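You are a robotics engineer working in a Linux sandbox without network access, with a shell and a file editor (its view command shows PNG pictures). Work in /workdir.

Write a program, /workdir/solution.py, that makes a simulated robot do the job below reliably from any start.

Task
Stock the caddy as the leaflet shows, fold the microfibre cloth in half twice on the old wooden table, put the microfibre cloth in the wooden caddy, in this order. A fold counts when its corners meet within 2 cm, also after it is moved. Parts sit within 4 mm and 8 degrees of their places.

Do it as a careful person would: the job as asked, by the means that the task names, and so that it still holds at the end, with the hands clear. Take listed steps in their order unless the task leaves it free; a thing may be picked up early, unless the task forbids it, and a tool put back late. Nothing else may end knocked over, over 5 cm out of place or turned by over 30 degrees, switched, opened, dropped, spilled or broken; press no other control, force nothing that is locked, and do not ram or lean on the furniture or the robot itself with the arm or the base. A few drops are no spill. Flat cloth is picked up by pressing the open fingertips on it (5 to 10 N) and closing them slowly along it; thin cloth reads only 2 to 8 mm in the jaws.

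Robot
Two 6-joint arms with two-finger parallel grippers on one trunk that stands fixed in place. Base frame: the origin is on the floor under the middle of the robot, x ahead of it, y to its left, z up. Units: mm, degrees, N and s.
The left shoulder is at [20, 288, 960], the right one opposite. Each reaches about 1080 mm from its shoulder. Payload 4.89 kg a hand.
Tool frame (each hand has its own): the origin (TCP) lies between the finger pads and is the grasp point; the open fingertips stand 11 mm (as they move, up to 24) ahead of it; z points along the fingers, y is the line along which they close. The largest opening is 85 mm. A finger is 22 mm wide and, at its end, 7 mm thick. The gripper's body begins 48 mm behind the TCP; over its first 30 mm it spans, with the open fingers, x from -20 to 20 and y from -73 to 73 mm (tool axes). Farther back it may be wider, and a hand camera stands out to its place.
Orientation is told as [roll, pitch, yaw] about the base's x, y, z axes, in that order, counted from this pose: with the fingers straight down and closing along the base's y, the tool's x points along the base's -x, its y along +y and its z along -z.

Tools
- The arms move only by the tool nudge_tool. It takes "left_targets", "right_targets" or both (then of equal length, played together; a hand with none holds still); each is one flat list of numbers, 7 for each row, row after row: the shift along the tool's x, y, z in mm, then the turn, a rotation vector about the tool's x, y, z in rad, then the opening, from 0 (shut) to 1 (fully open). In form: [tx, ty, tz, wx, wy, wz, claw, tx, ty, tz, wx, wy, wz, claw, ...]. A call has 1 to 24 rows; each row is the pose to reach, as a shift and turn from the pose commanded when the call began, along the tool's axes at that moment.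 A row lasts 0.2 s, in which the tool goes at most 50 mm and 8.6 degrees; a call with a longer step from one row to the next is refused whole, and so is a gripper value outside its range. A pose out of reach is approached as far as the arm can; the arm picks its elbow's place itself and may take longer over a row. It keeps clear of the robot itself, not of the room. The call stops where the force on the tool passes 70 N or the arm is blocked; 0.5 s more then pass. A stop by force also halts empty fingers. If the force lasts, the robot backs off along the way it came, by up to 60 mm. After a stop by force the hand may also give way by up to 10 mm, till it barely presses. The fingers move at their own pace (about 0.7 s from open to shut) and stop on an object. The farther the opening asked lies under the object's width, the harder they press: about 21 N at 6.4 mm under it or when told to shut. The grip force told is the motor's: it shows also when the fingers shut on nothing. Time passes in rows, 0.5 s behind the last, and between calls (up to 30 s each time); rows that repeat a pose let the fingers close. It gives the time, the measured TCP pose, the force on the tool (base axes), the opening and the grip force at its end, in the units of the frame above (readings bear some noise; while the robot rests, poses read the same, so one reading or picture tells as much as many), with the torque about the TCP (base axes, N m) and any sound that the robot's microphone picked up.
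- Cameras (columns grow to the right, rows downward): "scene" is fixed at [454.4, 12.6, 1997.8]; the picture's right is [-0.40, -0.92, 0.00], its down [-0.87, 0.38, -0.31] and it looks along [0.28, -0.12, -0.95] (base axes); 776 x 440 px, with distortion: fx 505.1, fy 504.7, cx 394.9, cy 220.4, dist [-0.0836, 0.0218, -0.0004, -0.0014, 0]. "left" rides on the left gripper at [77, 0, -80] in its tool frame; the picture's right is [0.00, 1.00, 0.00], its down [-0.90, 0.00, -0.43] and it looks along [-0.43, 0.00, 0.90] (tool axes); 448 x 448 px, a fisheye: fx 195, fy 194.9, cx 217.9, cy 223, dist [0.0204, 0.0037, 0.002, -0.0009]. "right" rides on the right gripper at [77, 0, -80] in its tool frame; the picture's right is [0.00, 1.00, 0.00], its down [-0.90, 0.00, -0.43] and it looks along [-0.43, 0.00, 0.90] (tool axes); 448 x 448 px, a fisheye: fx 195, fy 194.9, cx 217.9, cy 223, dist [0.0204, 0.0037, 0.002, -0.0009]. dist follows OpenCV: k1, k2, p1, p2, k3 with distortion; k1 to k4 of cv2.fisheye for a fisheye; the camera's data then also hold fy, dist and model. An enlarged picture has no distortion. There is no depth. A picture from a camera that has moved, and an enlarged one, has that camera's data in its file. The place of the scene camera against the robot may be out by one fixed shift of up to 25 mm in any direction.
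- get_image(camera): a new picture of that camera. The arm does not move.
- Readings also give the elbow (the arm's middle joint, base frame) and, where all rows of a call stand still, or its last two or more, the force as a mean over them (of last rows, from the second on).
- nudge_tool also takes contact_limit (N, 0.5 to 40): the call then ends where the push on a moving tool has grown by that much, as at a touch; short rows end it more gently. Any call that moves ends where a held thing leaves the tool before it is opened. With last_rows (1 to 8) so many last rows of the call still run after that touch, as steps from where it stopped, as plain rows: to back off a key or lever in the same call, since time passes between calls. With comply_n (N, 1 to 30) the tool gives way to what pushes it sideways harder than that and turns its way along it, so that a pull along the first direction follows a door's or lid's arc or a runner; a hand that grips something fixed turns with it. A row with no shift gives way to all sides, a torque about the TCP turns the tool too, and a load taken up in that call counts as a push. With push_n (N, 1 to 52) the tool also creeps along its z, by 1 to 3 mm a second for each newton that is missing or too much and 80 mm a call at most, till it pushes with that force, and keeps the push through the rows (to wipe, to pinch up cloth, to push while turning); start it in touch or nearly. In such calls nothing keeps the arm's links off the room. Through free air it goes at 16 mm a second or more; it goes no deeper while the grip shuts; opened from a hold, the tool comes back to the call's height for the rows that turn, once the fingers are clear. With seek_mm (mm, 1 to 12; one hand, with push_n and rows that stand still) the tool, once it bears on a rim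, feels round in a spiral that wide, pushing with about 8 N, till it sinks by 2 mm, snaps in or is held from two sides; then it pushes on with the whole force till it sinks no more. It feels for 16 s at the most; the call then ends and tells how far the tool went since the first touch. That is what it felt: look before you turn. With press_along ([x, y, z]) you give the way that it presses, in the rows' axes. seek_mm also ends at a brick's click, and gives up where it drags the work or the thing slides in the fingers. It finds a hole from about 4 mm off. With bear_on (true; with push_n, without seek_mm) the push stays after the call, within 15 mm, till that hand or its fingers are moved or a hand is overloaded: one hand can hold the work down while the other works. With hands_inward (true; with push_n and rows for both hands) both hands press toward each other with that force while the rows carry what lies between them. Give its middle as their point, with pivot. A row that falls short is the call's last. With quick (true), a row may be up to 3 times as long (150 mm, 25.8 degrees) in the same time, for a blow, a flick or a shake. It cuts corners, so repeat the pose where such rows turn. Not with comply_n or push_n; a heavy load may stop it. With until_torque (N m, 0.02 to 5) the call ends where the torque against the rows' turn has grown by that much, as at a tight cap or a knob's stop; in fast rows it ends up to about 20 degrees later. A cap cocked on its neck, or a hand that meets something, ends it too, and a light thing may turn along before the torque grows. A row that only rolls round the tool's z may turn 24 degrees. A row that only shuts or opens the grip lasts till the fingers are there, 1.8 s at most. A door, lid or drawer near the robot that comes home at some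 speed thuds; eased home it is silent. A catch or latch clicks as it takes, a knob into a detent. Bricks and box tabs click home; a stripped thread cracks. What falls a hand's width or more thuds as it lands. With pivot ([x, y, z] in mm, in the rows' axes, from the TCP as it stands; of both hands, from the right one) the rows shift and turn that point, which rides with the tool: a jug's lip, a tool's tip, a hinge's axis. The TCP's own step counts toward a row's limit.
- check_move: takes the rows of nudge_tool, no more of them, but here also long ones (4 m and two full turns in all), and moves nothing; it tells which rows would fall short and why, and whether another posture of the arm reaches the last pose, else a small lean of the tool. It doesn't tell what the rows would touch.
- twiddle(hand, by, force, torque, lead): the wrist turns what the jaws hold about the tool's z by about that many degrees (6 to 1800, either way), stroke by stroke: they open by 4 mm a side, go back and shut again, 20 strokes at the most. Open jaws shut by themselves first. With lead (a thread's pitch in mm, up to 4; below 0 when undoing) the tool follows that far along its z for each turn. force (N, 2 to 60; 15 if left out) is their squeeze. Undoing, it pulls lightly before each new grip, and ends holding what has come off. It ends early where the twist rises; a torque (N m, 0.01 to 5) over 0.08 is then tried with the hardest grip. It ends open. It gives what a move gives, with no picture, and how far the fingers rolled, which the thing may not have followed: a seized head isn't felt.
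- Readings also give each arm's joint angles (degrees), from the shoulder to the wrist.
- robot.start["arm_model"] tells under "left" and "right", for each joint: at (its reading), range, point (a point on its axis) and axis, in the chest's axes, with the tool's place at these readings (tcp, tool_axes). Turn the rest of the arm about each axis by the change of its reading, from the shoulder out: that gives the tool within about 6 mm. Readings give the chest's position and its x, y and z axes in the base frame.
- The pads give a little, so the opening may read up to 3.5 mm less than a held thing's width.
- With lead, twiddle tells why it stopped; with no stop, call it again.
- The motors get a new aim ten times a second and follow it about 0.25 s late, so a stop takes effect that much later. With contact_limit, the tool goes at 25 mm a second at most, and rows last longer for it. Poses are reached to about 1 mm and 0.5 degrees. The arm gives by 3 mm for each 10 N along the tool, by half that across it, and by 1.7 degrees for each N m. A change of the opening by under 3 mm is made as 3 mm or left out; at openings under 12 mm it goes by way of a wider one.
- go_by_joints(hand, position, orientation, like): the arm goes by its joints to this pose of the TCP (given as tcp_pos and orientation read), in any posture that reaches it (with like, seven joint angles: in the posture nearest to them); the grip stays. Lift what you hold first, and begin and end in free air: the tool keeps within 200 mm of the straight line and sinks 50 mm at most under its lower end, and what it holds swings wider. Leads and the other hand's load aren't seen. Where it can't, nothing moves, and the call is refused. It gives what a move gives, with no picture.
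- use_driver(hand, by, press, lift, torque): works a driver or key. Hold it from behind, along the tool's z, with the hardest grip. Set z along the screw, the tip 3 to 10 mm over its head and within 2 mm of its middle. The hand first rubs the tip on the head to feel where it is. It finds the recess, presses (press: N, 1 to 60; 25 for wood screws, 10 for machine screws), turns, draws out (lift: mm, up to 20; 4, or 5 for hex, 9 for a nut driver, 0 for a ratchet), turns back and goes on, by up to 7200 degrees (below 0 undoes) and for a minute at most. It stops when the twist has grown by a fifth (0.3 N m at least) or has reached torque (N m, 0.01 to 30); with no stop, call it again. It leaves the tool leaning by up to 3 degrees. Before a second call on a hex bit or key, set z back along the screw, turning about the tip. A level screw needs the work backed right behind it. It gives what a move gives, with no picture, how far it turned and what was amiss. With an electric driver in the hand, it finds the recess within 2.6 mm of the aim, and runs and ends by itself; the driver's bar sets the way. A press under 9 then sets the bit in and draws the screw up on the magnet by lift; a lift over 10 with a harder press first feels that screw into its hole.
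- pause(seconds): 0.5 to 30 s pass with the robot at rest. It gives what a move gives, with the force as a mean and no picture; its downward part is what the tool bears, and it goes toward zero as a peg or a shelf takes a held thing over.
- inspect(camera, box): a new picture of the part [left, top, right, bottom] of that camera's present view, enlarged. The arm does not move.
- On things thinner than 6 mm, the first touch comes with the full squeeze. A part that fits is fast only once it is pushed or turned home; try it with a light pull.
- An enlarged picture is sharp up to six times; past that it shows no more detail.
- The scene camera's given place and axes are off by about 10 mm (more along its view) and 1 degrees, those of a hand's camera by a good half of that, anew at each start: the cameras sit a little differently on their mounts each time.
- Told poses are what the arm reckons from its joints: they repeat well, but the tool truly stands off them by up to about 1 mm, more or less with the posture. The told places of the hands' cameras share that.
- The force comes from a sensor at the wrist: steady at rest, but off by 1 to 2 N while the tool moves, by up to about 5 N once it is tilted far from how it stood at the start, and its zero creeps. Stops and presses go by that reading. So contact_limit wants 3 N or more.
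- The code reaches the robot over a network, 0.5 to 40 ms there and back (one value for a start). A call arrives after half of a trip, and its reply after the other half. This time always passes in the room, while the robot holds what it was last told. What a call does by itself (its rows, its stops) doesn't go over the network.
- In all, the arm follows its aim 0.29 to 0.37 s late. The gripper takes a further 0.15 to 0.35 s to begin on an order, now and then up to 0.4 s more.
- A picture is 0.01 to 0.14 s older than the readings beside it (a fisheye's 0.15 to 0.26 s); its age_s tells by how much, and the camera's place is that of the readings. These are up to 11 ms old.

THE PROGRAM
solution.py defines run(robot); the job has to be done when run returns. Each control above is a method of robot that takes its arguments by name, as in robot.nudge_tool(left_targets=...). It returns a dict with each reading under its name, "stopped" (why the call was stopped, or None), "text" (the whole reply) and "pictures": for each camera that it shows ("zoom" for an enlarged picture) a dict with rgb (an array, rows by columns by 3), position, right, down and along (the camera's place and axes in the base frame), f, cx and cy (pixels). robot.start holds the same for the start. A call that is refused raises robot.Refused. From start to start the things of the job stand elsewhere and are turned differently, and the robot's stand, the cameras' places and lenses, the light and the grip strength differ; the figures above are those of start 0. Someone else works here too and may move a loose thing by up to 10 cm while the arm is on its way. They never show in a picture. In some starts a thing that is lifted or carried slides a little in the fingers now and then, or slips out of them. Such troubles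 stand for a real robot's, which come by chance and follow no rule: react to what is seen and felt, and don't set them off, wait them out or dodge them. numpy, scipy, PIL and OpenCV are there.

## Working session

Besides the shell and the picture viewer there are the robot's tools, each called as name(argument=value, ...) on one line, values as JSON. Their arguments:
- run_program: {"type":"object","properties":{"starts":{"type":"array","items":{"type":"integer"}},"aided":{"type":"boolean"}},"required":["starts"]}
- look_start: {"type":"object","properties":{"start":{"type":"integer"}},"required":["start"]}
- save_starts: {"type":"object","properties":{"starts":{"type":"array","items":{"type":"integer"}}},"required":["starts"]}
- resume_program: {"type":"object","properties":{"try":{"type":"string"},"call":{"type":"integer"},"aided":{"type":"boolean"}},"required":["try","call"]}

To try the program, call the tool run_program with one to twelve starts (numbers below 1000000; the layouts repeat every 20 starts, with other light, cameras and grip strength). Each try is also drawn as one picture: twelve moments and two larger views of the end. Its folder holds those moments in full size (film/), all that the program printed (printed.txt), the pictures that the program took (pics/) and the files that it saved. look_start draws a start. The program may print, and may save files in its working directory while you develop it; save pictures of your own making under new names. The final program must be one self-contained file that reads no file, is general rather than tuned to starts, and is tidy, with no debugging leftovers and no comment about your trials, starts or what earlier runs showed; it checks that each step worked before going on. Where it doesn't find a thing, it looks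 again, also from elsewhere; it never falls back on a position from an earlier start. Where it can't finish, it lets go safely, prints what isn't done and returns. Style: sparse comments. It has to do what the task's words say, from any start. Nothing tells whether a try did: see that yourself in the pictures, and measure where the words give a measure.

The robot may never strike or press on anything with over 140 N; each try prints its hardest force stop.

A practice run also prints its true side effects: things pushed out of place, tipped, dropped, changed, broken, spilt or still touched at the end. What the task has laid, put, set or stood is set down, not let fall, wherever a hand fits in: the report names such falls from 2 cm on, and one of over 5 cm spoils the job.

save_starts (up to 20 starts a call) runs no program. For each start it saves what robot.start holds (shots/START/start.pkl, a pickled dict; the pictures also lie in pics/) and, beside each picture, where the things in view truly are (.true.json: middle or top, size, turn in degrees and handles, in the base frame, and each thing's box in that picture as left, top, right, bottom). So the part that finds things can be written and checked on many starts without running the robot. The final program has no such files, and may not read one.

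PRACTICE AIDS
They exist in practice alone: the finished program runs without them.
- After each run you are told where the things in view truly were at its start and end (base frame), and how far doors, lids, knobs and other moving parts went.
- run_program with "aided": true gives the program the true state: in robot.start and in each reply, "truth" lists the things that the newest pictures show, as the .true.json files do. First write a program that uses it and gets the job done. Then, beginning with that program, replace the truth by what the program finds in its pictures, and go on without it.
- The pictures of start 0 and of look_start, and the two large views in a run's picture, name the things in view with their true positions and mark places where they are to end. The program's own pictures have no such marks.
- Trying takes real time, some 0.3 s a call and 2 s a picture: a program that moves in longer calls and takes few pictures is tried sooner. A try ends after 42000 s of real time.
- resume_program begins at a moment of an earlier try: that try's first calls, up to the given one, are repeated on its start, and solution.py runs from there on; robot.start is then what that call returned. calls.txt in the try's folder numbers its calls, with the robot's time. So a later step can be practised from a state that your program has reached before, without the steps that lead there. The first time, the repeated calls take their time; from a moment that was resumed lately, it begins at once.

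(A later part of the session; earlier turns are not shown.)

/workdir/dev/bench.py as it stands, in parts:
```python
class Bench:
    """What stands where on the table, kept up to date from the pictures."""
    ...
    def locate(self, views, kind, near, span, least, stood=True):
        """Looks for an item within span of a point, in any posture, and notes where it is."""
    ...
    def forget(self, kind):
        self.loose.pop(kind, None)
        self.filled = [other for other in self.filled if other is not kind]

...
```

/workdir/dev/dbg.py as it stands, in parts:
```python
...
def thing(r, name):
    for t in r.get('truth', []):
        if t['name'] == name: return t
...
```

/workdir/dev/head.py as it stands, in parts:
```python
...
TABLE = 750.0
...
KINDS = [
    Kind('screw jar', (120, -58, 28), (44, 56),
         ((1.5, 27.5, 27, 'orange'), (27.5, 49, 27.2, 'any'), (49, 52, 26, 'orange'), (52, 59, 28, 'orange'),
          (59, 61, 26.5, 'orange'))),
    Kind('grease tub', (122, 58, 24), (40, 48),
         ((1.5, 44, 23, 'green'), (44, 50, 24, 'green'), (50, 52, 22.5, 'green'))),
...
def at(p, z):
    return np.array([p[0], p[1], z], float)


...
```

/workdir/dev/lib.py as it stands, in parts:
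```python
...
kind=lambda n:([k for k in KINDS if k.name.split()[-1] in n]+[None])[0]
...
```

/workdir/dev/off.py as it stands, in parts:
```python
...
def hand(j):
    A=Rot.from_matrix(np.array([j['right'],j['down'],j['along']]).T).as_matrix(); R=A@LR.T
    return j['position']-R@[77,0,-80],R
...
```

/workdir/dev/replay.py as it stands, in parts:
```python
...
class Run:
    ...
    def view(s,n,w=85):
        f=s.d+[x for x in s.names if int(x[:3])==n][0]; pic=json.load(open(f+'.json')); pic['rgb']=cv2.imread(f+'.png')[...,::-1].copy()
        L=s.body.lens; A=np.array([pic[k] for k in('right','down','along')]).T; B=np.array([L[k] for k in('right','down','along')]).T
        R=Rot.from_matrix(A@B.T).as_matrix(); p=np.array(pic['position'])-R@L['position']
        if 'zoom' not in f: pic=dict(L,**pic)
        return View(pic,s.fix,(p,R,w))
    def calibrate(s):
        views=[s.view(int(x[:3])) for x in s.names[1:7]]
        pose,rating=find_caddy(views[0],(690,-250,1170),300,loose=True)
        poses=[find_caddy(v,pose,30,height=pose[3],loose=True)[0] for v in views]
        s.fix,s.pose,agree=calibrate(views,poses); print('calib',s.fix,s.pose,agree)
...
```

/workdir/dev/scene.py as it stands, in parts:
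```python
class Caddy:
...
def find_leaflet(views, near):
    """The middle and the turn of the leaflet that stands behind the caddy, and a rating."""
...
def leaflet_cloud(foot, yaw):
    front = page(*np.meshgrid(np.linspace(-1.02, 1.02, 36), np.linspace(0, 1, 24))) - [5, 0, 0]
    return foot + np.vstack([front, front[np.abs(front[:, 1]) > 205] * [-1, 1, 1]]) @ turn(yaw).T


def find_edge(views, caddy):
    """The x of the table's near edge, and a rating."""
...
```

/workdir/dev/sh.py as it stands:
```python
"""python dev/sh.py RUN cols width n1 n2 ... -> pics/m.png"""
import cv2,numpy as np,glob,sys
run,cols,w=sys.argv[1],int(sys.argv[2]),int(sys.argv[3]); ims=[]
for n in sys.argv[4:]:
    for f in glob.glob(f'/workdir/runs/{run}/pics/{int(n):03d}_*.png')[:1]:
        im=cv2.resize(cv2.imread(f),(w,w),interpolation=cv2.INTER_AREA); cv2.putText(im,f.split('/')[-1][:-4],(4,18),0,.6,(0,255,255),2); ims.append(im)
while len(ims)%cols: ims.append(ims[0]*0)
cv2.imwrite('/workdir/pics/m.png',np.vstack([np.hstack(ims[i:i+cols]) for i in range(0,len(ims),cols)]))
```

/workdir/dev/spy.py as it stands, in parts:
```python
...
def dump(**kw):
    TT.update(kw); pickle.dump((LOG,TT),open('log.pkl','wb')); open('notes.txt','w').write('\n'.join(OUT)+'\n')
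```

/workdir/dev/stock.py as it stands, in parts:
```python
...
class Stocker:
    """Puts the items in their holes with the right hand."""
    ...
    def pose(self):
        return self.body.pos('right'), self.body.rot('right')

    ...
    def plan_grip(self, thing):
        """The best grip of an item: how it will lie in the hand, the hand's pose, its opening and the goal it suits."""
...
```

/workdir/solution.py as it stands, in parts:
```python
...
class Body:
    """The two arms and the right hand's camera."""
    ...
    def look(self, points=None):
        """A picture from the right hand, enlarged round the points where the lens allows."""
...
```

View /workdir/runs/065_start612/film.png

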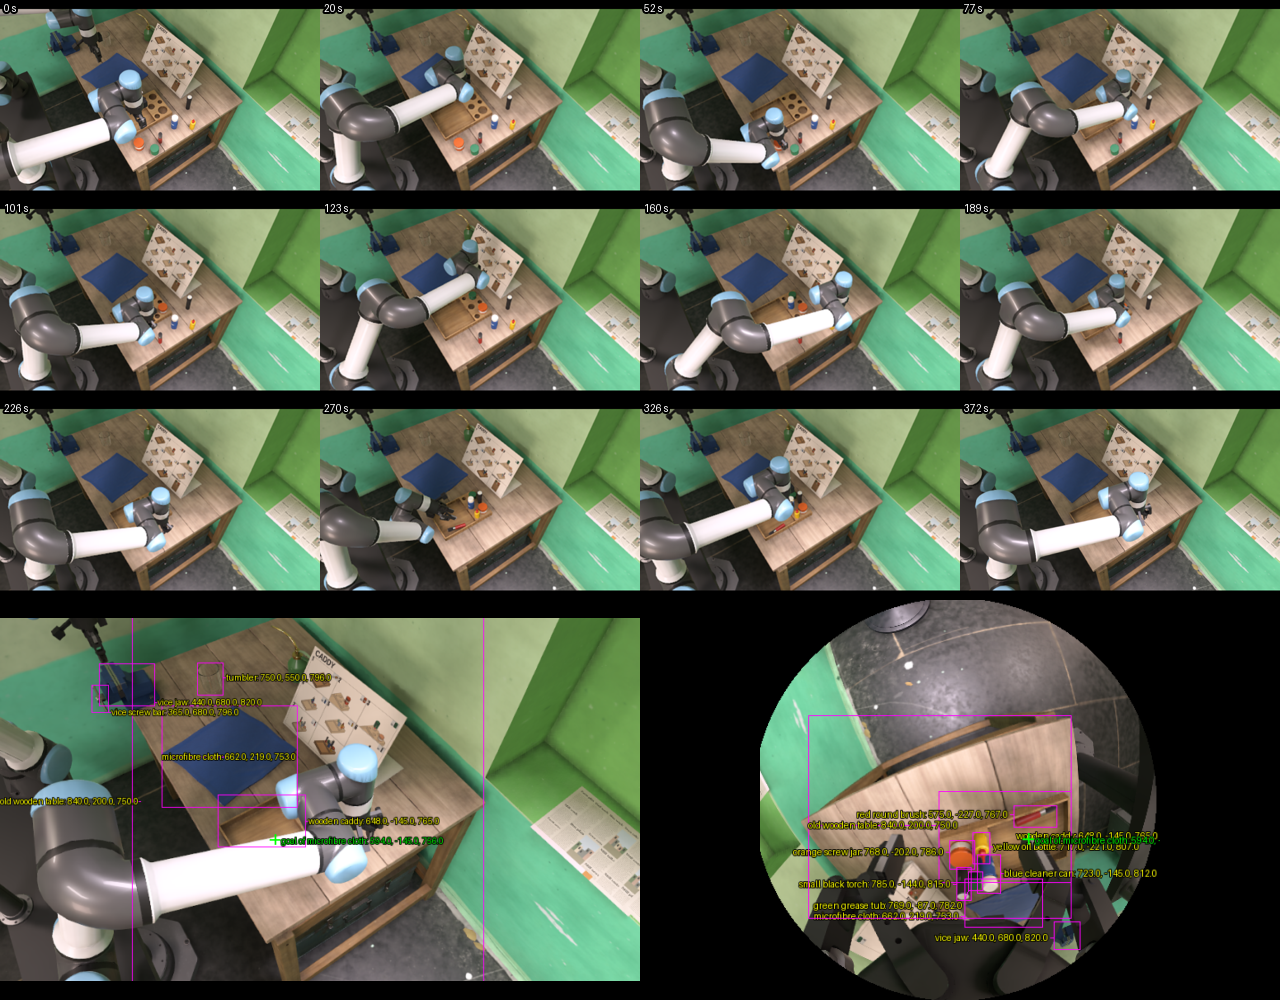

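save_starts(starts=[612])

```text
shots/612: start.pkl, pics/000_scene.true.json, pics/000_right.true.json, pics/000_left.true.json
```

```bash
cd /workdir && ls runs/065_start612/pics/*.png | tail -n 36 | xargs -n1 basename | tr '\n' ' '; sed -n 108,131p runs/065_start612/calls.txt | tr '\n' ';'; python dev/sh.py 065_start612 4 400 134 136 140 143 144 149 152 155 161 163 167 169
```

```text
092_right.png 094_right.png 099_zoom.png 102_right.png 103_zoom.png 105_right.png 106_zoom.png 113_right.png 115_right.png 120_zoom.png 122_right.png 123_zoom.png 126_right.png 127_zoom.png 134_right.png 136_right.png 140_zoom.png 143_right.png 144_zoom.png 149_right.png 152_right.png 155_right.png 161_right.png 163_right.png 167_right.png 169_right.png 178_right.png 180_right.png 184_right.png 187_right.png 191_right.png 193_right.png 198_right.png 200_right.png 204_right.png 207_right.png 108 225.9 s nudge_tool;109 226.0 s get_image;110 227.8 s nudge_tool;111 227.8 s get_image;112 229.1 s nudge_tool;113 232.6 s nudge_tool;114 234.4 s nudge_tool;115 234.4 s inspect;116 241.8 s nudge_tool;117 241.8 s get_image;118 242.7 s inspect;119 247.0 s nudge_tool;120 249.1 s nudge_tool;121 250.3 s nudge_tool;122 251.9 s nudge_tool;123 251.9 s get_image;124 255.0 s nudge_tool;125 255.0 s get_image;126 264.2 s nudge_tool;127 266.4 s nudge_tool;128 266.4 s get_image;129 269.6 s nudge_tool;130 270.4 s nudge_tool;131 275.9 s nudge_tool;
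```

View /workdir/pics/m.png

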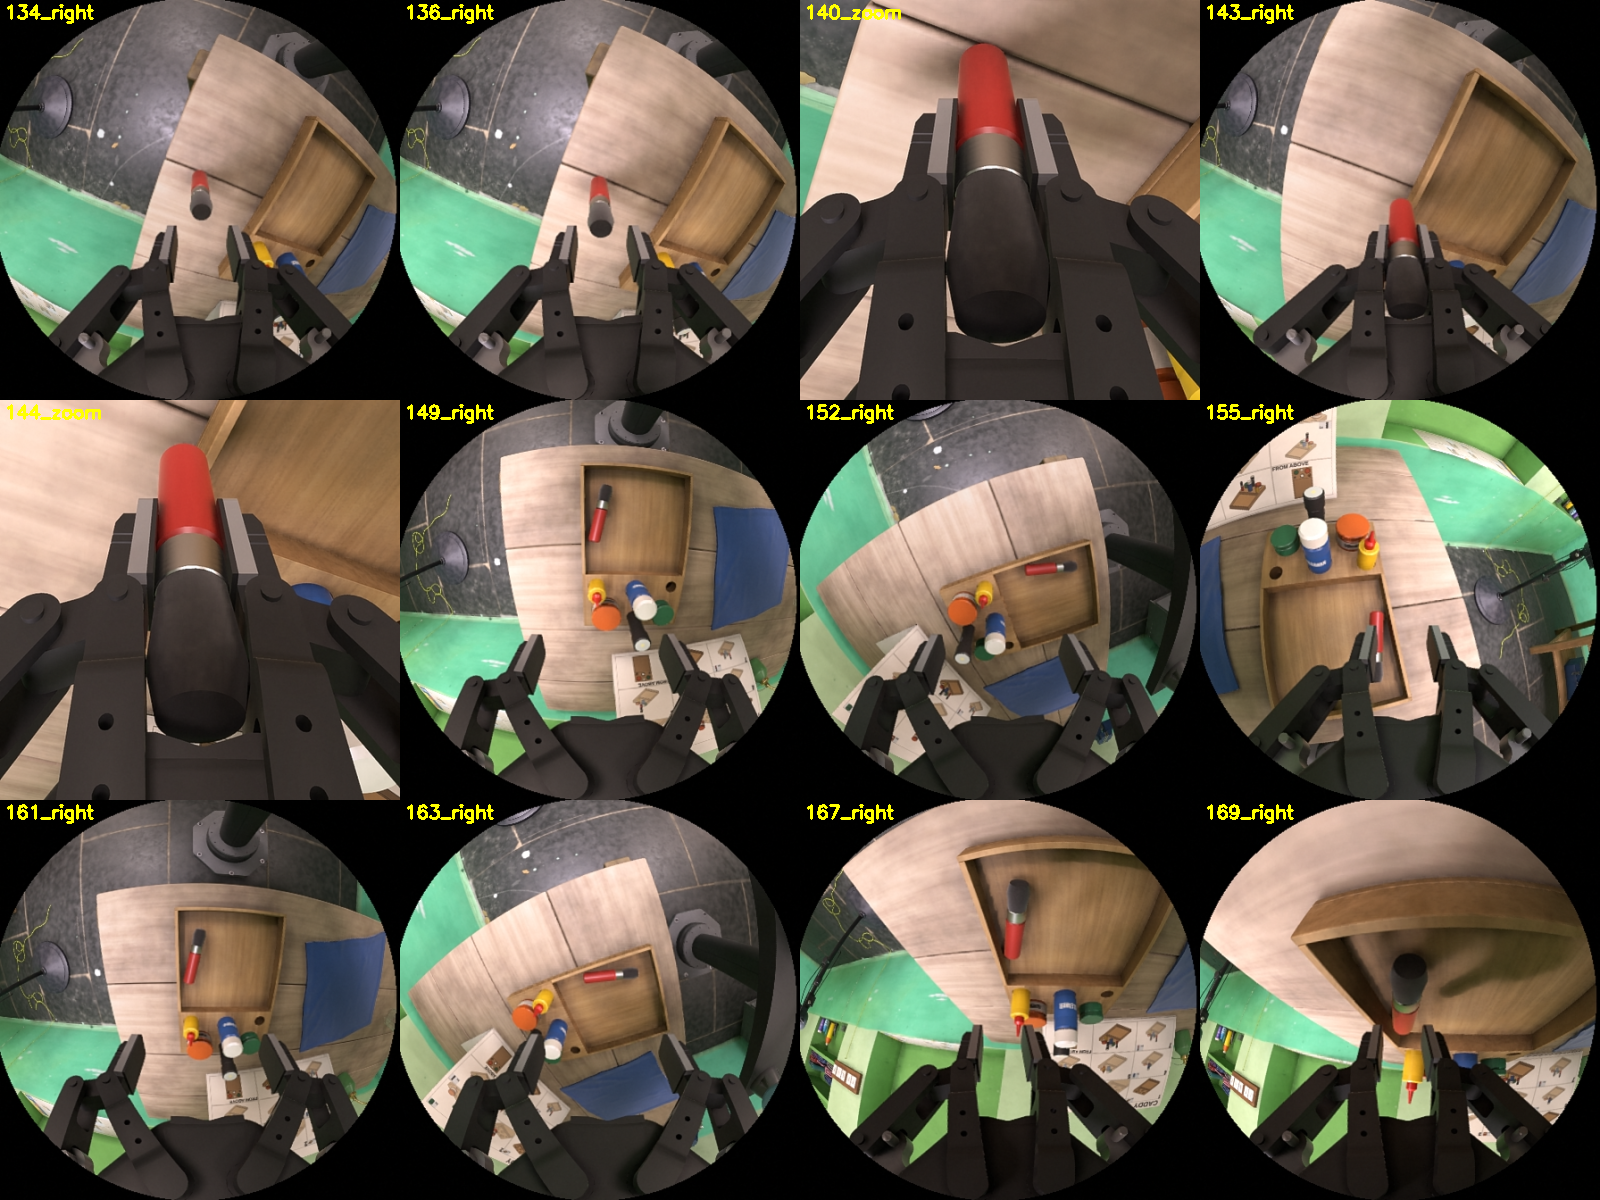

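```bash
cd /workdir && cat dev/geo.py dev/body.py; cat dev/scene.py | head -50
```

```text
def tips(width):
    """How far the fingertips stand ahead of the TCP."""
    return float(np.interp(width, [0, 21, 42, 64, 85], [24, 24, 22.1, 17.7, 10.7]))


def hand_boxes(width):
    """Fingers, links, body, wrist and camera as boxes in the tool's frame."""
    w, t = width / 2, tips(width)
    return np.array([[[-12, w, t - 38], [12, w + 8, t]],
                     [[-12, -w - 8, t - 38], [12, -w, t]],
                     [[-20, w + 1, -48], [20, w + 29, t - 36]],
                     [[-20, -w - 29, -48], [20, -w - 1, t - 36]],
                     [[-20, -73, -78], [20, 73, -48]],
                     [[-38, -65, -110], [38, 65, -78]],
                     [[-54, -45, -290], [45, 45, -78]],
                     [[38, -26, -120], [102, 26, -58]]], float)


def underhang(R, width):
    """How far the hand reaches below the TCP."""
    boxes = hand_boxes(width)
    return -np.minimum(boxes[:, 0] * R[2], boxes[:, 1] * R[2]).sum(1).min()


def wrist(hand, p, R):
    """The two joints behind the hand, the link that leads on from them and the normal of the arm's plane."""
    side = 1 if hand == 'left' else -1
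    w = p - 242 * R[:, 2] - BASES[hand]
    a = np.arctan2(w[..., 1], w[..., 0]) + side * np.arcsin(134 / np.maximum(np.hypot(w[..., 0], w[..., 1]), 134))
    across = np.stack([-np.sin(a), np.cos(a), 0 * a], -1)
    link = unit(np.cross(R[:, 2], across))
    return BASES[hand] + w - 100 * link + np.array([0 * across, 134 * side * across]), link, across


def posture(hand, p, R):
    """The arm's spare reach, its wrist roll and its wrist bend (degrees) at a pose of the TCP."""
    joints, link, across = wrist(hand, p, R)
    arm = joints[1] - BASES[hand]
    spare = np.minimum(817 - np.linalg.norm(arm, axis=-1), (arm * np.cross(across, UP)).sum(-1) - 130)
    return spare, np.degrees(np.arctan2(link @ R[:, 1], -link @ R[:, 0])), np.degrees(np.arccos(across @ R[:, 2]))


def reachable(hand, p, R, spare=6):
    left, roll, bend = posture(hand, p, R)
    return (left > spare) & (np.abs(roll) < 164 + 8 * (spare < 4)) & (np.abs(bend - 90) < 62 + 4 * (spare < 4))


def leaned(hand, p, R, pivot=None):
    """The pose, tipped about a point (the fingertips) toward the arm's base as far as it takes to be in reach."""
    pivot = p + tips(0) * R[:, 2] if pivot is None else pivot
    for angle in range(0, 37, 2):
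        S = turn(angle, np.cross(UP, BASES[hand] - p))
        if reachable(hand, pivot + S @ (p - pivot), S @ R):
            break
    return pivot + S @ (p - pivot), S @ R


def clearance(p, R, width, points):
    """Least distance, up to 40, of the right hand and wrist from the points and from just under the table's top."""
    joints = wrist('right', p, R)[0]
    least = min(40.0, p[2] - underhang(R, width) - TABLE + 8, joints[:, 2].min() - 62 - TABLE,
                cdist(joints, points).min() - 62)
    q = (points - p) @ R
    q = q[(np.abs(q[:, 0] - 24) < 120) & (np.abs(q[:, 1]) < 115) & (q[:, 2] < 65)]
    boxes = hand_boxes(width)
    d = np.abs(q[:, None] - boxes.mean(1)) - (boxes[:, 1] - boxes[:, 0]) / 2
    return (np.linalg.norm(np.maximum(d, 0), axis=2) + np.minimum(d.max(2), 0)).min(initial=least)


def way(hand, p0, R0, p1, R1):
    """A straight move that turns about the upright the way the wrist allows: pose(t), length, angle."""
    q = Rot.from_matrix(R1 @ R0.T).as_quat()
    twist = (np.degrees(2 * np.arctan2(q[2], q[3])) + 180) % 360 - 180
    wanted = posture(hand, p0, R0)[1] - posture(hand, p1, R1)[1]
    twist += 360 * np.round((wanted - twist) / 360)
    lean = rotvec(R0.T @ turn(-twist) @ R1)
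    shift = np.asarray(p1, float) - p0

    def pose(t):
        return p0 + t * shift, turn(t * twist) @ R0 @ Rot.from_rotvec(t * lean).as_matrix()

    return pose, np.linalg.norm(shift), abs(twist) + np.degrees(np.linalg.norm(lean))


def hand_cloud(width):
    return np.vstack([grid(*(np.linspace(a, b, int((b - a) / 9) + 2) for a, b in box.T)).reshape(-1, 3)
                      for box in hand_boxes(width)])


def lowest_levels(tops, cell, shape):
    """For each cell of a height map, the least height of the shape's origin that keeps it on top."""
    shape = shape[np.argsort(shape[:, 2])]
    offsets, first = np.unique(np.round(shape[:, :2] / cell).astype(int), axis=0, return_index=True)
    pad = np.abs(offsets).max()
    padded, levels = np.pad(tops, pad), np.zeros_like(tops)
    for (i, j), z in zip(offsets + pad, shape[first, 2]):
        np.maximum(levels, padded[i:i + tops.shape[0], j:j + tops.shape[1]] - np.float32(z), out=levels)
    return levels


def cheapest_path(costs, heights, start, end):
    """The indices of the cheapest path through a grid of (turn, x, y); climbing counts as way."""
    index = np.arange(costs.size).reshape(costs.shape)
    cuts = {-1: (slice(1, None), slice(None, -1)), 0: (slice(None), slice(None)), 1: (slice(None, -1), slice(1, None))}
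    weights, rows, columns = [], [], []
    for step in ((1, 0, 0), (0, 1, 0), (0, 0, 1), (0, 1, 1), (0, 1, -1)):
        a, b = zip(*(cuts[s] for s in step))
        weight = (costs[a] + costs[b]) * (np.linalg.norm(step) + np.abs(heights[a] - heights[b]))
        for values, part in ((weights, weight), (rows, index[a]), (columns, index[b])):
            values.append(part[np.isfinite(weight)])
    graph = coo_matrix((np.concatenate(weights), (np.concatenate(rows), np.concatenate(columns))), (costs.size,) * 2)
    before = dijkstra(graph.tocsr(), False, index[end], True)[1]
    path = [index[start]]
    while before[path[-1]] >= 0:
        path.append(before[path[-1]])
    return np.unravel_index(path, costs.shape) if path[-1] == index[end] else None


def route(start, end, shape, points, ground, margin, nearest):
    """Poses that take a shape in the right hand from start to above end, low over the ground and round the points."""
    (p0, R0), (p1, R1) = start, end
    pose, _, angle = way('right', p0, R0, p1, R1)
    poses = [pose(t) for t in np.linspace(0, 1, int(angle / 10) + 2)]
    cell, low, high = max(4, margin / 2), np.minimum(p0, p1), np.maximum(p0, p1)
    cells = grid(*(np.arange(a - 300, b + 300, cell) for a, b in zip(low[:2], high[:2])), [0])[:, :, 0]

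    def index(P):
        steps = np.round((P - cells[0, 0])[..., :2] / cell).astype(int)
        return tuple(np.clip(steps, 0, np.array(cells.shape[:2]) - 1).T)

    tops, k = ground(cells).astype('f4'), 2 * int(margin / cell) + 1
    under = cv2.erode(tops, np.ones((7, 7), 'u1'))
    np.maximum.at(tops, index(points), points[:, 2])
    tops = cv2.dilate(tops, cv2.getStructuringElement(cv2.MORPH_ELLIPSE, (k, k)))
    corner = [min(low[0] - cell, max(nearest, low[0] - 150)), low[1] - 15, 0]
    allowed = ((cells >= corner) & (cells <= high + 120)).all(-1)
    levels, costs = np.zeros((2, len(poses), *tops.shape), 'f4')
    ball = 62 * unit(grid(np.arange(-8, 9), np.arange(-8, 9), [-4]).reshape(-1, 3))
    for i, (p, R) in enumerate(poses):
        joints = [joint - p + ball for joint in wrist('right', p, R)[0]]
        levels[i] = lowest_levels(tops, cell, np.vstack([shape @ R.T, *joints])) + LIFT
        bottom = levels[i] + (shape @ R[2]).min()
        ok = allowed & (bottom < ABOVE_ALL + 25)
        ok[ok] = reachable('right', cells[ok] + np.outer(levels[i][ok], UP), R, 2)
        costs[i] = np.where(ok, 1 + np.maximum(bottom - under, LIFT) / 6, np.inf)
    path = cheapest_path(costs, levels / cell, (0, *index(p0)), (len(poses) - 1, *index(p1)))
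    if path is None:
        return None
    places = np.vstack([p0, cells[path[1:]][1:-1], p1])
    heights = maximum_filter(levels[path], 5, mode='nearest')
    return [(at(places[i], heights[i]), poses[path[0][i]][1]) for i in [*range(0, len(heights) - 1, 2), -1]]


PARK = (420, 520, 1080), tool(), 1


class Body:
    """The two arms and the right hand's camera."""

    def __init__(self, robot):
        self.robot = robot
        self.read = dict(robot.start)
        self.claw = {h: min(1.0, self.width(h) / 85) for h in HANDS}
        self.fix = np.zeros(6)
        pic, p, R = robot.start['pictures']['right'], self.pos('right'), self.rot('right')
        self.lens = dict(pic, **{k: R.T @ pic[k] for k in ('right', 'down', 'along')},
                         position=R.T @ (pic['position'] - p))

    def pos(self, h):
        return np.array(self.read[h + '_tcp_pos'], float)

    def rot(self, h):
        roll, pitch, yaw = self.read[h + '_orientation']
        return tool(yaw, pitch, roll)

    def width(self, h):
        return self.read[h + '_gripper_width']

    def nudge(self, **args):
        """Returns why the call ended early, or None."""
        reply = self.robot.nudge_tool(**args)
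        self.read.update(reply)
        return reply['stopped'] or next((key for key in reply if 'out of reach' in key), None)

    def play(self, paths, **options):
        """paths: for each hand a list of (position, rotation, opening)."""
        bases = {h: (self.pos(h), self.rot(h)) for h in paths}
        for i in range(0, len(next(iter(paths.values()))), 24):
            args = {}
            for h, path in paths.items():
                (p0, R0), rows = bases[h], path[i:i + 24]
                args[h + '_targets'] = [float(v) for p, R, claw in rows
                                        for v in (*(p - p0) @ R0, *rotvec(R0.T @ R), np.clip(claw, 0, 1))]
                bases[h], self.claw[h] = rows[-1][:2], rows[-1][2]
            stopped = self.nudge(**args, **options)
            if stopped:
                return stopped
        return None

    def go(self, *stops, step=42.0, hold=0, **options):
        """Each stop gives (position, rotation, opening) for the hands that move; what is None or left out stays."""
        paths = {h: [(self.pos(h), self.rot(h), self.claw[h])] for h in stops[0]}
        for stop in stops:
            ways, count = {}, 1
            for h, path in paths.items():
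                p, R, claw = (old if new is None else new for old, new in zip(path[-1], (*stop[h], None, None)))
                pose, length, angle = way(h, *path[-1][:2], p, R)
                ways[h] = pose, claw
                count = max(count, int(np.ceil(max(length / step, angle / 7.8))))
            for h, (pose, claw) in ways.items():
                paths[h] += [(*pose(t), claw) for t in np.arange(1, count + 1) / count]
        return self.play({h: path[1:] + path[-1:] * hold for h, path in paths.items()}, **options)

    def still(self, claws, **options):
        for h, rows in claws.items():
            self.claw[h] = rows[-1]
        return self.nudge(**{h + '_targets': [float(v) for claw in rows for v in (0, 0, 0, 0, 0, 0, claw)]
                             for h, rows in claws.items()}, **options)

    def view_from(self, p, R, width):
        """What the right hand's camera would cover with the hand at this pose."""
        pic = dict(self.lens, **{k: R @ self.lens[k] for k in ('right', 'down', 'along')},
                   position=p + R @ self.lens['position'])
        return View(pic, self.fix, (p, R, width))

    def left_hand(self):
        return Boxes(self.pos('left'), self.rot('left'), hand_boxes(self.width('left')))

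    def look(self, points=None):
        """A picture from the right hand, enlarged round the points where the lens allows."""
        hand = self.pos('right'), self.rot('right'), self.width('right')
        if points is not None:
            view = self.view_from(*hand)
            uv = view.project(points)
            middle, half = (uv.min(0) + uv.max(0)) / 2, max(np.ptp(uv, axis=0).max() / 2 + 8, 45)
            if half < 125 and np.linalg.norm(np.abs(middle - view.c) + half) < 215:
                box = [float(v) for v in (*(middle - half), *(middle + half))]
                return View(self.robot.inspect(camera='right', box=box)['pictures']['zoom'], self.fix, hand)
        return View(self.robot.get_image(camera='right')['pictures']['right'], self.fix, hand)

    def look_from(self, eye, R):
        p = np.array(eye, float) - R @ self.lens['position']
        while not reachable('right', p, R, 15) and p[0] > 450:
            p -= 15 * unit(at(p - BASES['right'], 0))
        return self.look_with(p, R)

    def look_with(self, p, R):
        """A picture with the open hand at a pose; where the straight way falls short, it goes nearer the arm's base."""
        if self.go({'right': (p, R, 1)}, hold=2) and np.linalg.norm(p - self.pos('right')) > 30:
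            here = self.pos('right')
            nearer = at(here + 150 * unit(at(BASES['right'] - here, 0)), max(here[2], 980))
            self.go({'right': (nearer,)})
            self.go({'right': (None, R)}, {'right': (p, R, 1)}, hold=2)
        return self.look()


class Caddy:
    def __init__(self, pose):
        self.pose = np.array(pose, float)
        self.top, self.frame = caddy_frame(self.pose)

    def point(self, x, y, z):
        return at(self.top + self.frame @ [x, y, 0], z)

    def seated(self, kind):
        return Thing(kind, self.point(*kind.hole[:2], FLOOR))

    def ground(self, P):
        """The height of the wood under the points, with the holes taken as closed."""
        x, y = np.moveaxis((P - self.top) @ self.frame, -1, 0)[:2]
        within = (x > -154) & (x < 45) & (np.abs(y) < 97)
        return np.where(within, FLOOR, np.where((np.abs(x) < 160) & (np.abs(y) < 103), RIM, TABLE))

    def blocks(self, eye, P, grow=0.0):
        hit = np.zeros(P.shape[:-1], bool)
        for z in (RIM - 1, RIM - 9, RIM - 17):
            t = (eye[2] - z) / np.maximum(eye[2] - P[..., 2:], 1)
            hit |= (P[..., 2] < z - grow) & (self.ground(eye + t * (P - eye)) > z)
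        return hit

    def cloud(self):
        P = caddy_edges(())[0]
        P = np.vstack([P, P - 13 * UP, grid(np.arange(50, 160, 9), np.arange(-99, 100, 9), [0]).reshape(-1, 3)])
        return at(self.top, RIM) + P @ self.frame.T


def page(across, up):
    """Points of the leaflet's front page, from the middle of its footprint."""
    across, up = np.broadcast_arrays(np.asarray(across, float), np.asarray(up, float))
    return np.stack([96 * up - 88, 210 * across, 265 * up], -1).reshape(-1, 3)


def find_leaflet(views, near):
    """The middle and the turn of the leaflet that stands behind the caddy, and a rating."""
    t = np.linspace(0, 1, 9)
    inner = np.vstack([page(1.9 * t - 0.95, 0.03), page(-0.965, 0.8 * t), page(0.965, 0.8 * t)])
    outer = np.vstack([page(1.9 * t - 0.95, 0.0) - [14, 0, 0], page(-1.07, 0.8 * t), page(1.07, 0.8 * t)])
    feet = near + grid(np.arange(220, 560, 8), np.arange(-160, 480, 8), [0]).reshape(-1, 3)
    best = -1.0, None, None
    for yaw in range(-27, 28, 3):
        total, count = np.zeros((2, len(feet)))
        for view in views:
            A, B = (feet[:, None] + P @ turn(yaw).T for P in (inner, outer))
            seen = view.sees(A[:, 1::3]).repeat(3, 1)
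```

```bash
cd /workdir && python dev/sh.py 065_start612 4 400 169 178 180 184 187 191 204 207; cat > dev/t_612.py <<'EOF'
exec(open('/workdir/dev/replay.py').read())
def note(tag,*a,thing=None,**k):
    if tag in('locate','plan'): print('   ',tag,*[round(x,2) if isinstance(x,float) else x for x in a],'' if thing is None else ('mid',thing.middle,'axis',thing.axis))
r=Run('065_start612'); r.calibrate(); K=kind('brush')
b=Bench(r.body); b.caddy=Caddy(r.pose); b.edge=440; b.filled=KINDS[:5]
vs=[r.view(int(x[:3])) for x in r.names[1:7]]; foot,yaw,seen=find_leaflet([vs[0],vs[-1]],at(r.pose,TABLE)); b.leaflet=leaflet_cloud(foot,yaw)
s=Stocker(b)
def plan(v):
    s.pose=lambda:v.hand[:2]
    try:
        held,p,R,claw,goal=s.plan_grip(b.loose[K]); print('    grip',p,'z',R[:,2],'claw',claw*85,'goal',goal)
    except Retry as e: print('    ',e)
if __name__=='__main__':
  for ns in ((149,152),(155,),(161,163),(167,),(169,),(178,180),(184,187),(204,207)):
    V=[r.view(n,85 if len(ns)>1 else 38) for n in ns]; print(ns,V[-1].hand[0],V[-1].hand[1][:,2])
    if len(ns)>1: b.forget(K); b.locate(V,K,(620,-220),450,.34,False)
    else:
        t=b.loose[K]; any(b.locate(V,K,t.middle,sp,l,t.stands) for sp,l in ((15,.22),(130,.33)))
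    if K in b.loose: print('    in caddy frame',(b.loose[K].middle-b.caddy.top)@b.caddy.frame); plan(V[-1])
EOF
time python dev/t_612.py
```

```text
calib [-5.16 -2.06 -5.14 -0.   -0.01 -0.  ] [ 647.92 -144.26   -0.06  779.79] 0.814625850340136
(149, 152) [ 676.6  -254.11 1008.88] [ 0. -0. -1.]
    locate brush 2 450 0.7 ('mid', array([ 579.59, -212.83,  767.5 ]), 'axis', array([-0.97,  0.23,  0.  ]))
    in caddy frame [-68.26 -68.64 -12.29]
    plan 16 -inf None 
    plan 8 13.88 (0, 30) 
    grip [ 572.82 -211.22  783.88] z [ 0.49 -0.12 -0.87] claw 30.000000000000004 goal 0
(155,) [ 566.95 -204.94  918.71] [ 0.65 -0.34 -0.68]
    locate brush 1 15 0.0 
    locate brush 1 130 0.12 ('mid', array([ 618.77, -230.81,  809.5 ]), 'axis', array([0., 0., 1.]))
    in caddy frame [-68.26 -68.64 -12.29]
    plan 16 -inf None 
    plan 8 14.26 (0, 30) 
    grip [ 572.82 -211.22  783.88] z [ 0.49 -0.12 -0.87] claw 30.000000000000004 goal 0
(161, 163) [ 594.12 -242.57 1009.14] [ 0.01 -0.   -1.  ]
    locate brush 2 450 0.75 ('mid', array([ 579.28, -213.22,  767.5 ]), 'axis', array([-0.97,  0.23,  0.  ]))
    in caddy frame [-68.57 -69.03 -12.29]
    plan 16 -inf None 
    plan 8 13.66 (0, 30) 
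    grip [ 572.51 -211.64  783.88] z [ 0.49 -0.11 -0.87] claw 30.000000000000004 goal 0
(167,) [ 568.45 -208.84  912.45] [ 0.57 -0.24 -0.79]
    locate brush 1 15 0.66 ('mid', array([ 579.56, -213.64,  767.5 ]), 'axis', array([-0.97,  0.23,  0.  ]))
    in caddy frame [-68.29 -69.44 -12.29]
    plan 16 -inf None 
    plan 8 15.33 (0, 30) 
    grip [ 572.78 -212.05  783.88] z [ 0.49 -0.11 -0.87] claw 30.000000000000004 goal 0
(169,) [ 568.65 -207.74  809.97] [ 0.57 -0.24 -0.78]
    locate brush 1 15 0.77 ('mid', array([ 581.22, -213.47,  767.5 ]), 'axis', array([-0.97,  0.23,  0.  ]))
    in caddy frame [-66.63 -69.27 -12.29]
    plan 16 -inf None 
    plan 8 15.57 (0, 30) 
    grip [ 572.51 -211.41  787.34] z [ 0.49 -0.11 -0.87] claw 30.000000000000004 goal 0
(178, 180) [ 598.14 -244.79 1008.68] [-0.  0. -1.]
    locate brush 2 450 0.49 ('mid', array([ 573.7 , -223.94,  767.5 ]), 'axis', array([-1.  , -0.02,  0.  ]))
    in caddy frame [-74.14 -79.75 -12.29]
    plan 16 -inf None 
    plan 8 -inf None 
     no grip within reach
(184, 187) [ 625.03 -282.48 1008.98] [-0. -0. -1.]
    locate brush 2 450 0.47 ('mid', array([ 573.61, -226.56,  767.5 ]), 'axis', array([-1.  , -0.08,  0.  ]))
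    in caddy frame [-74.23 -82.37 -12.29]
    plan 16 -inf None 
    plan 8 -inf None 
     no grip within reach
(204, 207) [ 704.91 -395.64 1009.49] [ 0.  0. -1.]
    locate brush 2 450 0.55 ('mid', array([ 574.16, -225.39,  767.5 ]), 'axis', array([-1.  , -0.03,  0.  ]))
    in caddy frame [-73.68 -81.2  -12.29]
    plan 16 -inf None 
    plan 8 -inf None 
     no grip within reach
real	0m41.715s
user	0m40.826s
sys	0m0.427s
```

View /workdir/pics/m.png

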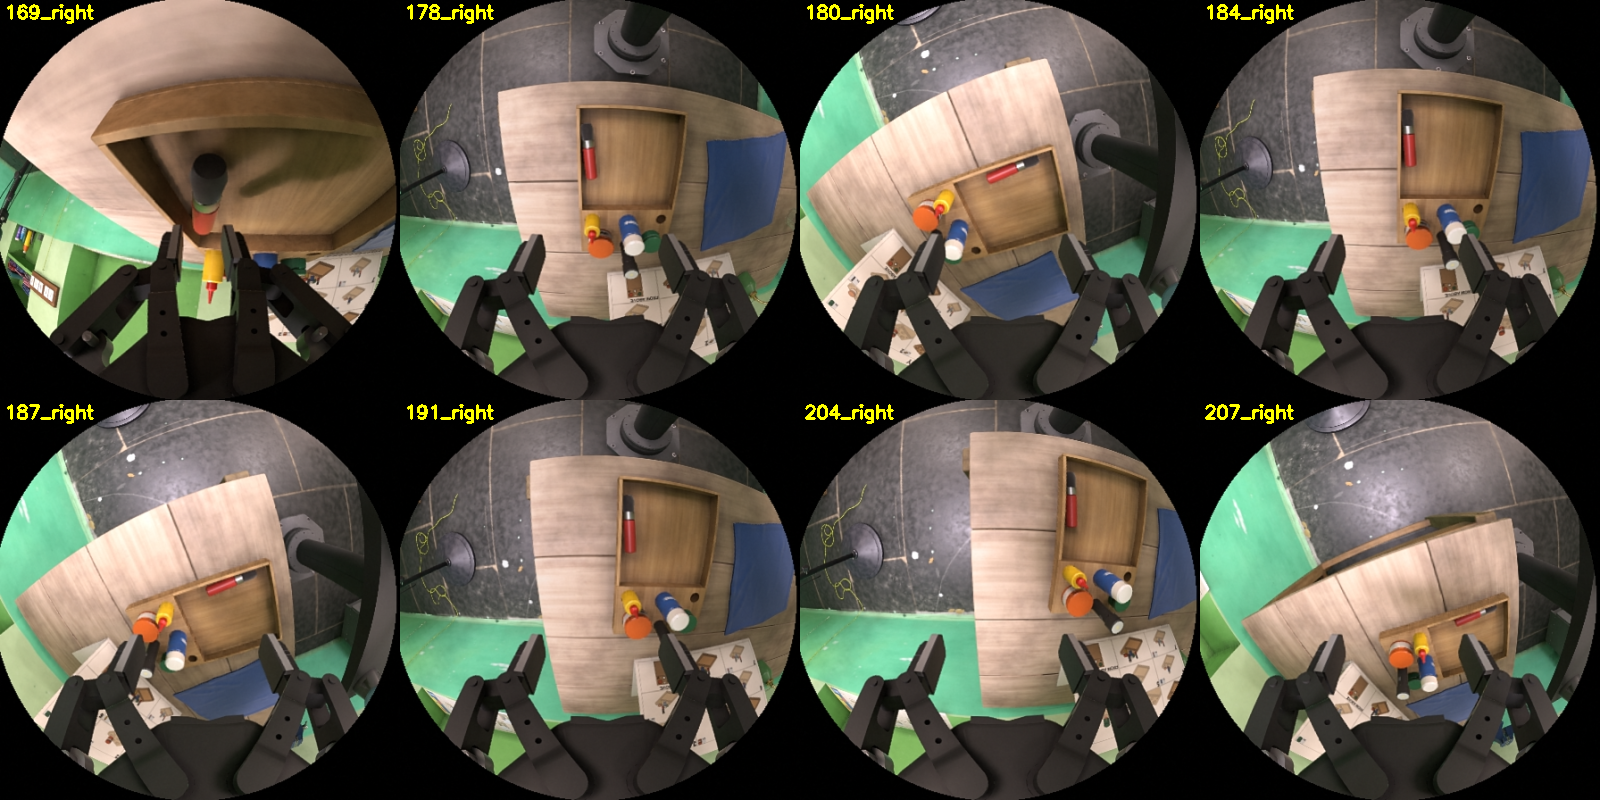

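```bash
cd /workdir && cat dev/spy.py dev/opt.py dev/e12.py dev/e24.py dev/mk.sh; cat dev/t_lie2.py; python - <<'EOF'
exec(open('/workdir/dev/t_612.py').read().split("if __name__")[0])
print(r.fix.tolist(),r.pose.tolist(),foot,yaw,seen,find_edge(vs,b.caddy))
EOF
```

```text
# ---- development only ----
import pickle, time, traceback
np.set_printoptions(precision=1, suppress=True, linewidth=200)
LOG=[]; TT={}; TAG=['']; OUT=[]; CLOCK=[0]; NCALL=[0]
def say(*a):
    OUT.append(f'{NCALL[0]:3d} {CLOCK[0]:5.0f} '+' '.join(f'{x:.2f}' if isinstance(x,(float,np.floating)) else str(x) for x in a))
def true_of(kind):
    return ([t for (n,top),t in TT.items() if not top and n.endswith(kind.name)]+[None])[0]
def corners():
    t=TT.get(('microfibre cloth',False))
    if not t: return ''
    c=np.array(t['own_corners']); c=c[np.argsort(c[:,2])]; D=np.linalg.norm((c[:,None]-c[None])[...,:2],axis=2)
    return ' '.join('%d,%d,%d'%tuple(q) for q in c)+' max%d'%D.max()
SPY=[]
def note(*a,thing=None,caddy=None,cloth=None,hang=False):
    a=list(a)
    if hang and SPY and 'truth' in SPY[0].start:
        for cam in ('right','left','scene'):
            t=[t for t in SPY[0].r.get_image(camera=cam)['truth'] if 'cloth' in t['name']]; NCALL[0]+=1
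            if t: c=np.array(t[0]['own_corners'])[[2,3,0,1]]; a+=['L4',c[3],'|',' '.join('%d,%d,%d'%tuple(q) for q in (c-c[3])[:3])]; break
    if cloth is not None: a+=['\n        seen',' '.join('%d,%d'%tuple(q[:2].round()) for q in cloth.corners),'\n        true',corners()]
    if thing is not None:
        t=true_of(thing.kind); a+=[thing.middle,'tilt',round(float(np.degrees(np.arccos(np.clip(thing.axis[2],-1,1)))),1)]
        if t: a+=['err',thing.middle-t['centre'],t['tilt']]
    if caddy is not None:
        t=TT.get(('wooden caddy',False)); a+=[caddy]
        if t: a+=['err',caddy[:3]-[*t['centre'][:2],t['yaw']+90]]
    if LOG: LOG[-1].setdefault('notes',[]).append(list(map(str,a[:3]))); LOG[-1]['tag']=LOG[-1]['tag'] or ' '.join(map(str,a[:2]))
    say(*a)
class Spy:
    def __init__(s, robot):
        SPY[:]=[s]; s.r=robot; s.start=robot.start; s.Refused=robot.Refused; s.last=dict(robot.start); s.note(robot.start)
    def note(s, r):
        CLOCK[0]=r.get('clock',CLOCK[0])
        for t in r.get('truth') or []:
            k=t['name'],'top' in t; old=TT.get(k); TT[k]=t
            if old and 'cloth' not in t['name'] and 'centre' in t and old['centre'][2]<812 and t['centre'][2]<812 and np.linalg.norm(np.subtract(old['centre'],t['centre']))>4: say('   TRUTH moved',t['name'],old['centre'],t['centre'],t.get('tilt'))
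        if 'clock' in r and 'right_tcp_pos' in r: s.last=r
        if r.get('stopped') and 'as much as was asked' not in r['stopped']: say('   STOP', r['stopped'][:110], r.get('right_tcp_pos'))
        for k in r:
            if 'heard' in k or 'reach' in k: say('   ', k, r[k])
    def __getattr__(s, name):
        def call(**kw):
            r=getattr(s.r,name)(**kw); NCALL[0]+=1; s.note(r)
            if name in('get_image','inspect'):
                L=s.last; o=L['right_orientation']
                LOG.append(dict(tag=TAG[0],t=L['clock'],n=NCALL[0],pic=next(iter(r['pictures'].values())),p=np.array(L['right_tcp_pos']),R=tool(o[2],o[1],o[0]),w=L['right_gripper_width'],truth=r.get('truth'),left=(L['left_tcp_pos'],L['left_orientation'])))
            return r
        return call
def dump(**kw):
    TT.update(kw); pickle.dump((LOG,TT),open('log.pkl','wb')); open('notes.txt','w').write('\n'.join(OUT)+'\n')
STOCK=True
TUNE={}
_run=run; _B=Bench
class Bench(_B):
    def __init__(s,b): super().__init__(b); BENCH.append(s)
BENCH=[]
if not STOCK: Stocker.stock=lambda s,k:None; Stocker.check=lambda s:None
def run(robot):
    t0=time.process_time()
    try: _run(Spy(robot)); print(corners())
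    except Exception: say(traceback.format_exc()); print(traceback.format_exc()[-300:])
    say('cpu',time.process_time()-t0)
    dump(fix=BENCH[0].body.fix,pose=BENCH[0].caddy.pose,tune=TUNE)
def run(robot):
    try:
        f,body,_,_=setup(robot); f.grips=ABREAST; body.claw={h:0 for h in HANDS}
        x,y=f.bench.edge,(body.pos('left')+body.pos('right'))[1]/2; roll=-2
        trace(body,'hang',False)
        for q,step in (((x-62,y,945,0),20),((x-62,y,865,0),20),((x-24,y,850,0),16)):
            f.carry([q],step,roll); trace(body,'at',False); body.robot.get_image(camera='left'); side(body,'x',(120,130,330,340))
        f.carry([(x + 31, y, 805, 0), (x + 71, y, 797, 0), (x + 178, y, 792, 0)], 16, roll); trace(body,'laid',False)
        f.let_go(); trace(body,'end',False)
    except Exception: print(traceback.format_exc()[-600:])
    dump()
#!/bin/bash
cd /workdir/dev; for f in "$@"; do cat $f.py; done > ../solution.py; cd ..; python -m pyflakes solution.py 2>/dev/null | head; python -c "import solution"
import os,glob; os.environ['PARTS']='head geo see items scene body bench stock'
exec(open('/workdir/dev/lib.py').read())
def note(*a,**k): pass
class Rb: start=pickle.load(open('/workdir/shots/0/start.pkl','rb'))
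rng=np.random.default_rng(int(sys.argv[1])); res={}
for n in range(int(sys.argv[2])):
    s=rng.integers(20); T=json=__import__('json').load(open(glob.glob(f'/workdir/shots/{s}/pics/*scene.true.json')[0]))
    T=T if isinstance(T,list) else T['things']
    cad=[t for t in T if 'caddy' in t['name'] and 'centre' in t][0]
    b=Bench(Body(Rb)); b.caddy=Caddy([*cad['centre'][:2],cad['yaw']+90,780]); b.leaflet=leaflet_cloud(at(b.caddy.top,750)+[370,160,0],0)
    i=rng.integers(6); k=KINDS[i]; b.filled=KINDS[:i]
    for o in KINDS[i+1:]:
        t=[t for t in T if t['name'].endswith(o.name) and 'centre' in t]
        if t: b.loose[o]=Thing(o,at(t[0]['centre'],750))
    inside=rng.random()<.5
    while True:
        a=turn(rng.uniform(0,360))[:,0]; r=max(p[2] for p in k.parts)
        m=b.caddy.point(rng.uniform(-150,40),rng.uniform(-95,95),FLOOR+r) if inside else b.caddy.point(rng.uniform(-170,250),rng.uniform(-260,-110),TABLE+r)
        th=Thing(k,m-a*k.parts[-1][1]/2,a); P=th.cloud()
        if (b.caddy.ground(P)==(FLOOR if inside else TABLE)).all() and cdist(P,b.obstacles()).min()>4: break
    st=Stocker(b); t0=time.time()
    try: g=st.plan_grip(th); r=g[4]
    except Retry: r='none'
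    res.setdefault((k.name,'in' if inside else 'out'),[]).append(r)
for k in sorted(res): print(k,*res[k])
calib [-5.16 -2.06 -5.14 -0.   -0.01 -0.  ] [ 647.92 -144.26   -0.06  779.79] 0.814625850340136
[-5.161398891325428, -2.062295198383464, -5.139315131046413, -0.001420810385033795, -0.008215097808882781, -0.002242519529118908] [647.9188649898001, -144.26198393099023, -0.056701749396218526, 779.7912237610683] [995.92  31.74 750.  ] 6 0.48749481547962537 (438.9188649898001, np.float64(0.7865884726184441))
```

```bash
cd /workdir && cat > dev/e25.py <<'EOF'
def state612(robot):
    robot=Spy(robot)
    st=dict(robot.start)
    if 'right' not in (st.get('pictures') or {}): st['pictures']=robot.get_image(camera='right')['pictures']
    robot.start=st
    b=Bench(Body(robot)); b.body.fix=np.array([-5.1614,-2.0623,-5.1393,-0.00142,-0.008215,-0.00224])
    b.caddy=Caddy([647.92,-144.26,-0.057,779.79]); b.leaflet=leaflet_cloud(np.array([995.9,31.7,750]),6); b.edge=439; b.filled=KINDS[:5]
    return b,Stocker(b)
EOF
cat > dev/e26.py <<'EOF'
def run(robot):
    try:
        print(robot.start['text'][:900])
        b,s=state612(robot); body=b.body
        r=body.robot.get_image(camera='scene'); body.look(); print([t for t in LOG[-1]['truth'] if 'brush' in t['name']])
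        body.robot.inspect(camera='right',box=[140,150,300,310])
    except Exception: print(traceback.format_exc()[-600:])
    dump()
EOF
dev/mk.sh head geo see items scene body bench stock fold spy e25 e26; (time python dev/t_lie2.py 1 90) > /tmp/l1.txt 2>&1 &
cd /workdir; (python dev/t_lie2.py 2 90) > /tmp/l2.txt 2>&1; sleep 20; cat /tmp/l1.txt /tmp/l2.txt
```

```text
('brush', 'in') 0 0 0 0 0
('brush', 'out') 0 0 0 0 0 0 0 2 0
('cleaner can', 'in') 0 0 0 0 0 0
('cleaner can', 'out') 2 none 0 0 0 2 2 0 0 0 2
('grease tub', 'in') 0 0 0 0 0 2 0 0 0
('grease tub', 'out') 0 0 2 0 0 0
('oil bottle', 'in') 0 0 0 0
('oil bottle', 'out') 1 0 0 none 2 2
('screw jar', 'in') 0 0 0 0 0 0 0
('screw jar', 'out') 2 0 0 0 0 0 0 none 2
('torch', 'in') 0 0 0 0 0 0 0 0 0
('torch', 'out') 0 2 2 0 0 2 0 0 2

real	3m17.647s
user	3m12.996s
sys	0m0.080s
('brush', 'in') 0 0 0 0 0 0
('brush', 'out') 0 0 0 0 0 0 0 0
('cleaner can', 'in') 0 0 0 2
('cleaner can', 'out') 0 0 2 0 0 0
('grease tub', 'in') 0 0 0 0 0 2 0 0 0 0 0
('grease tub', 'out') 2 2 0 0 0
('oil bottle', 'in') 0 0 0 0 0 2 0 1 0 0 2 0
('oil bottle', 'out') none 0 0 2 0 2
('screw jar', 'in') 0 0 0 0 0 0 0 0
('screw jar', 'out') 2 none 2 2 2 0
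('torch', 'in') 2 0 0 0 none none 0 0 2
('torch', 'out') 0 0 0 0 0 2 0 0 2
```

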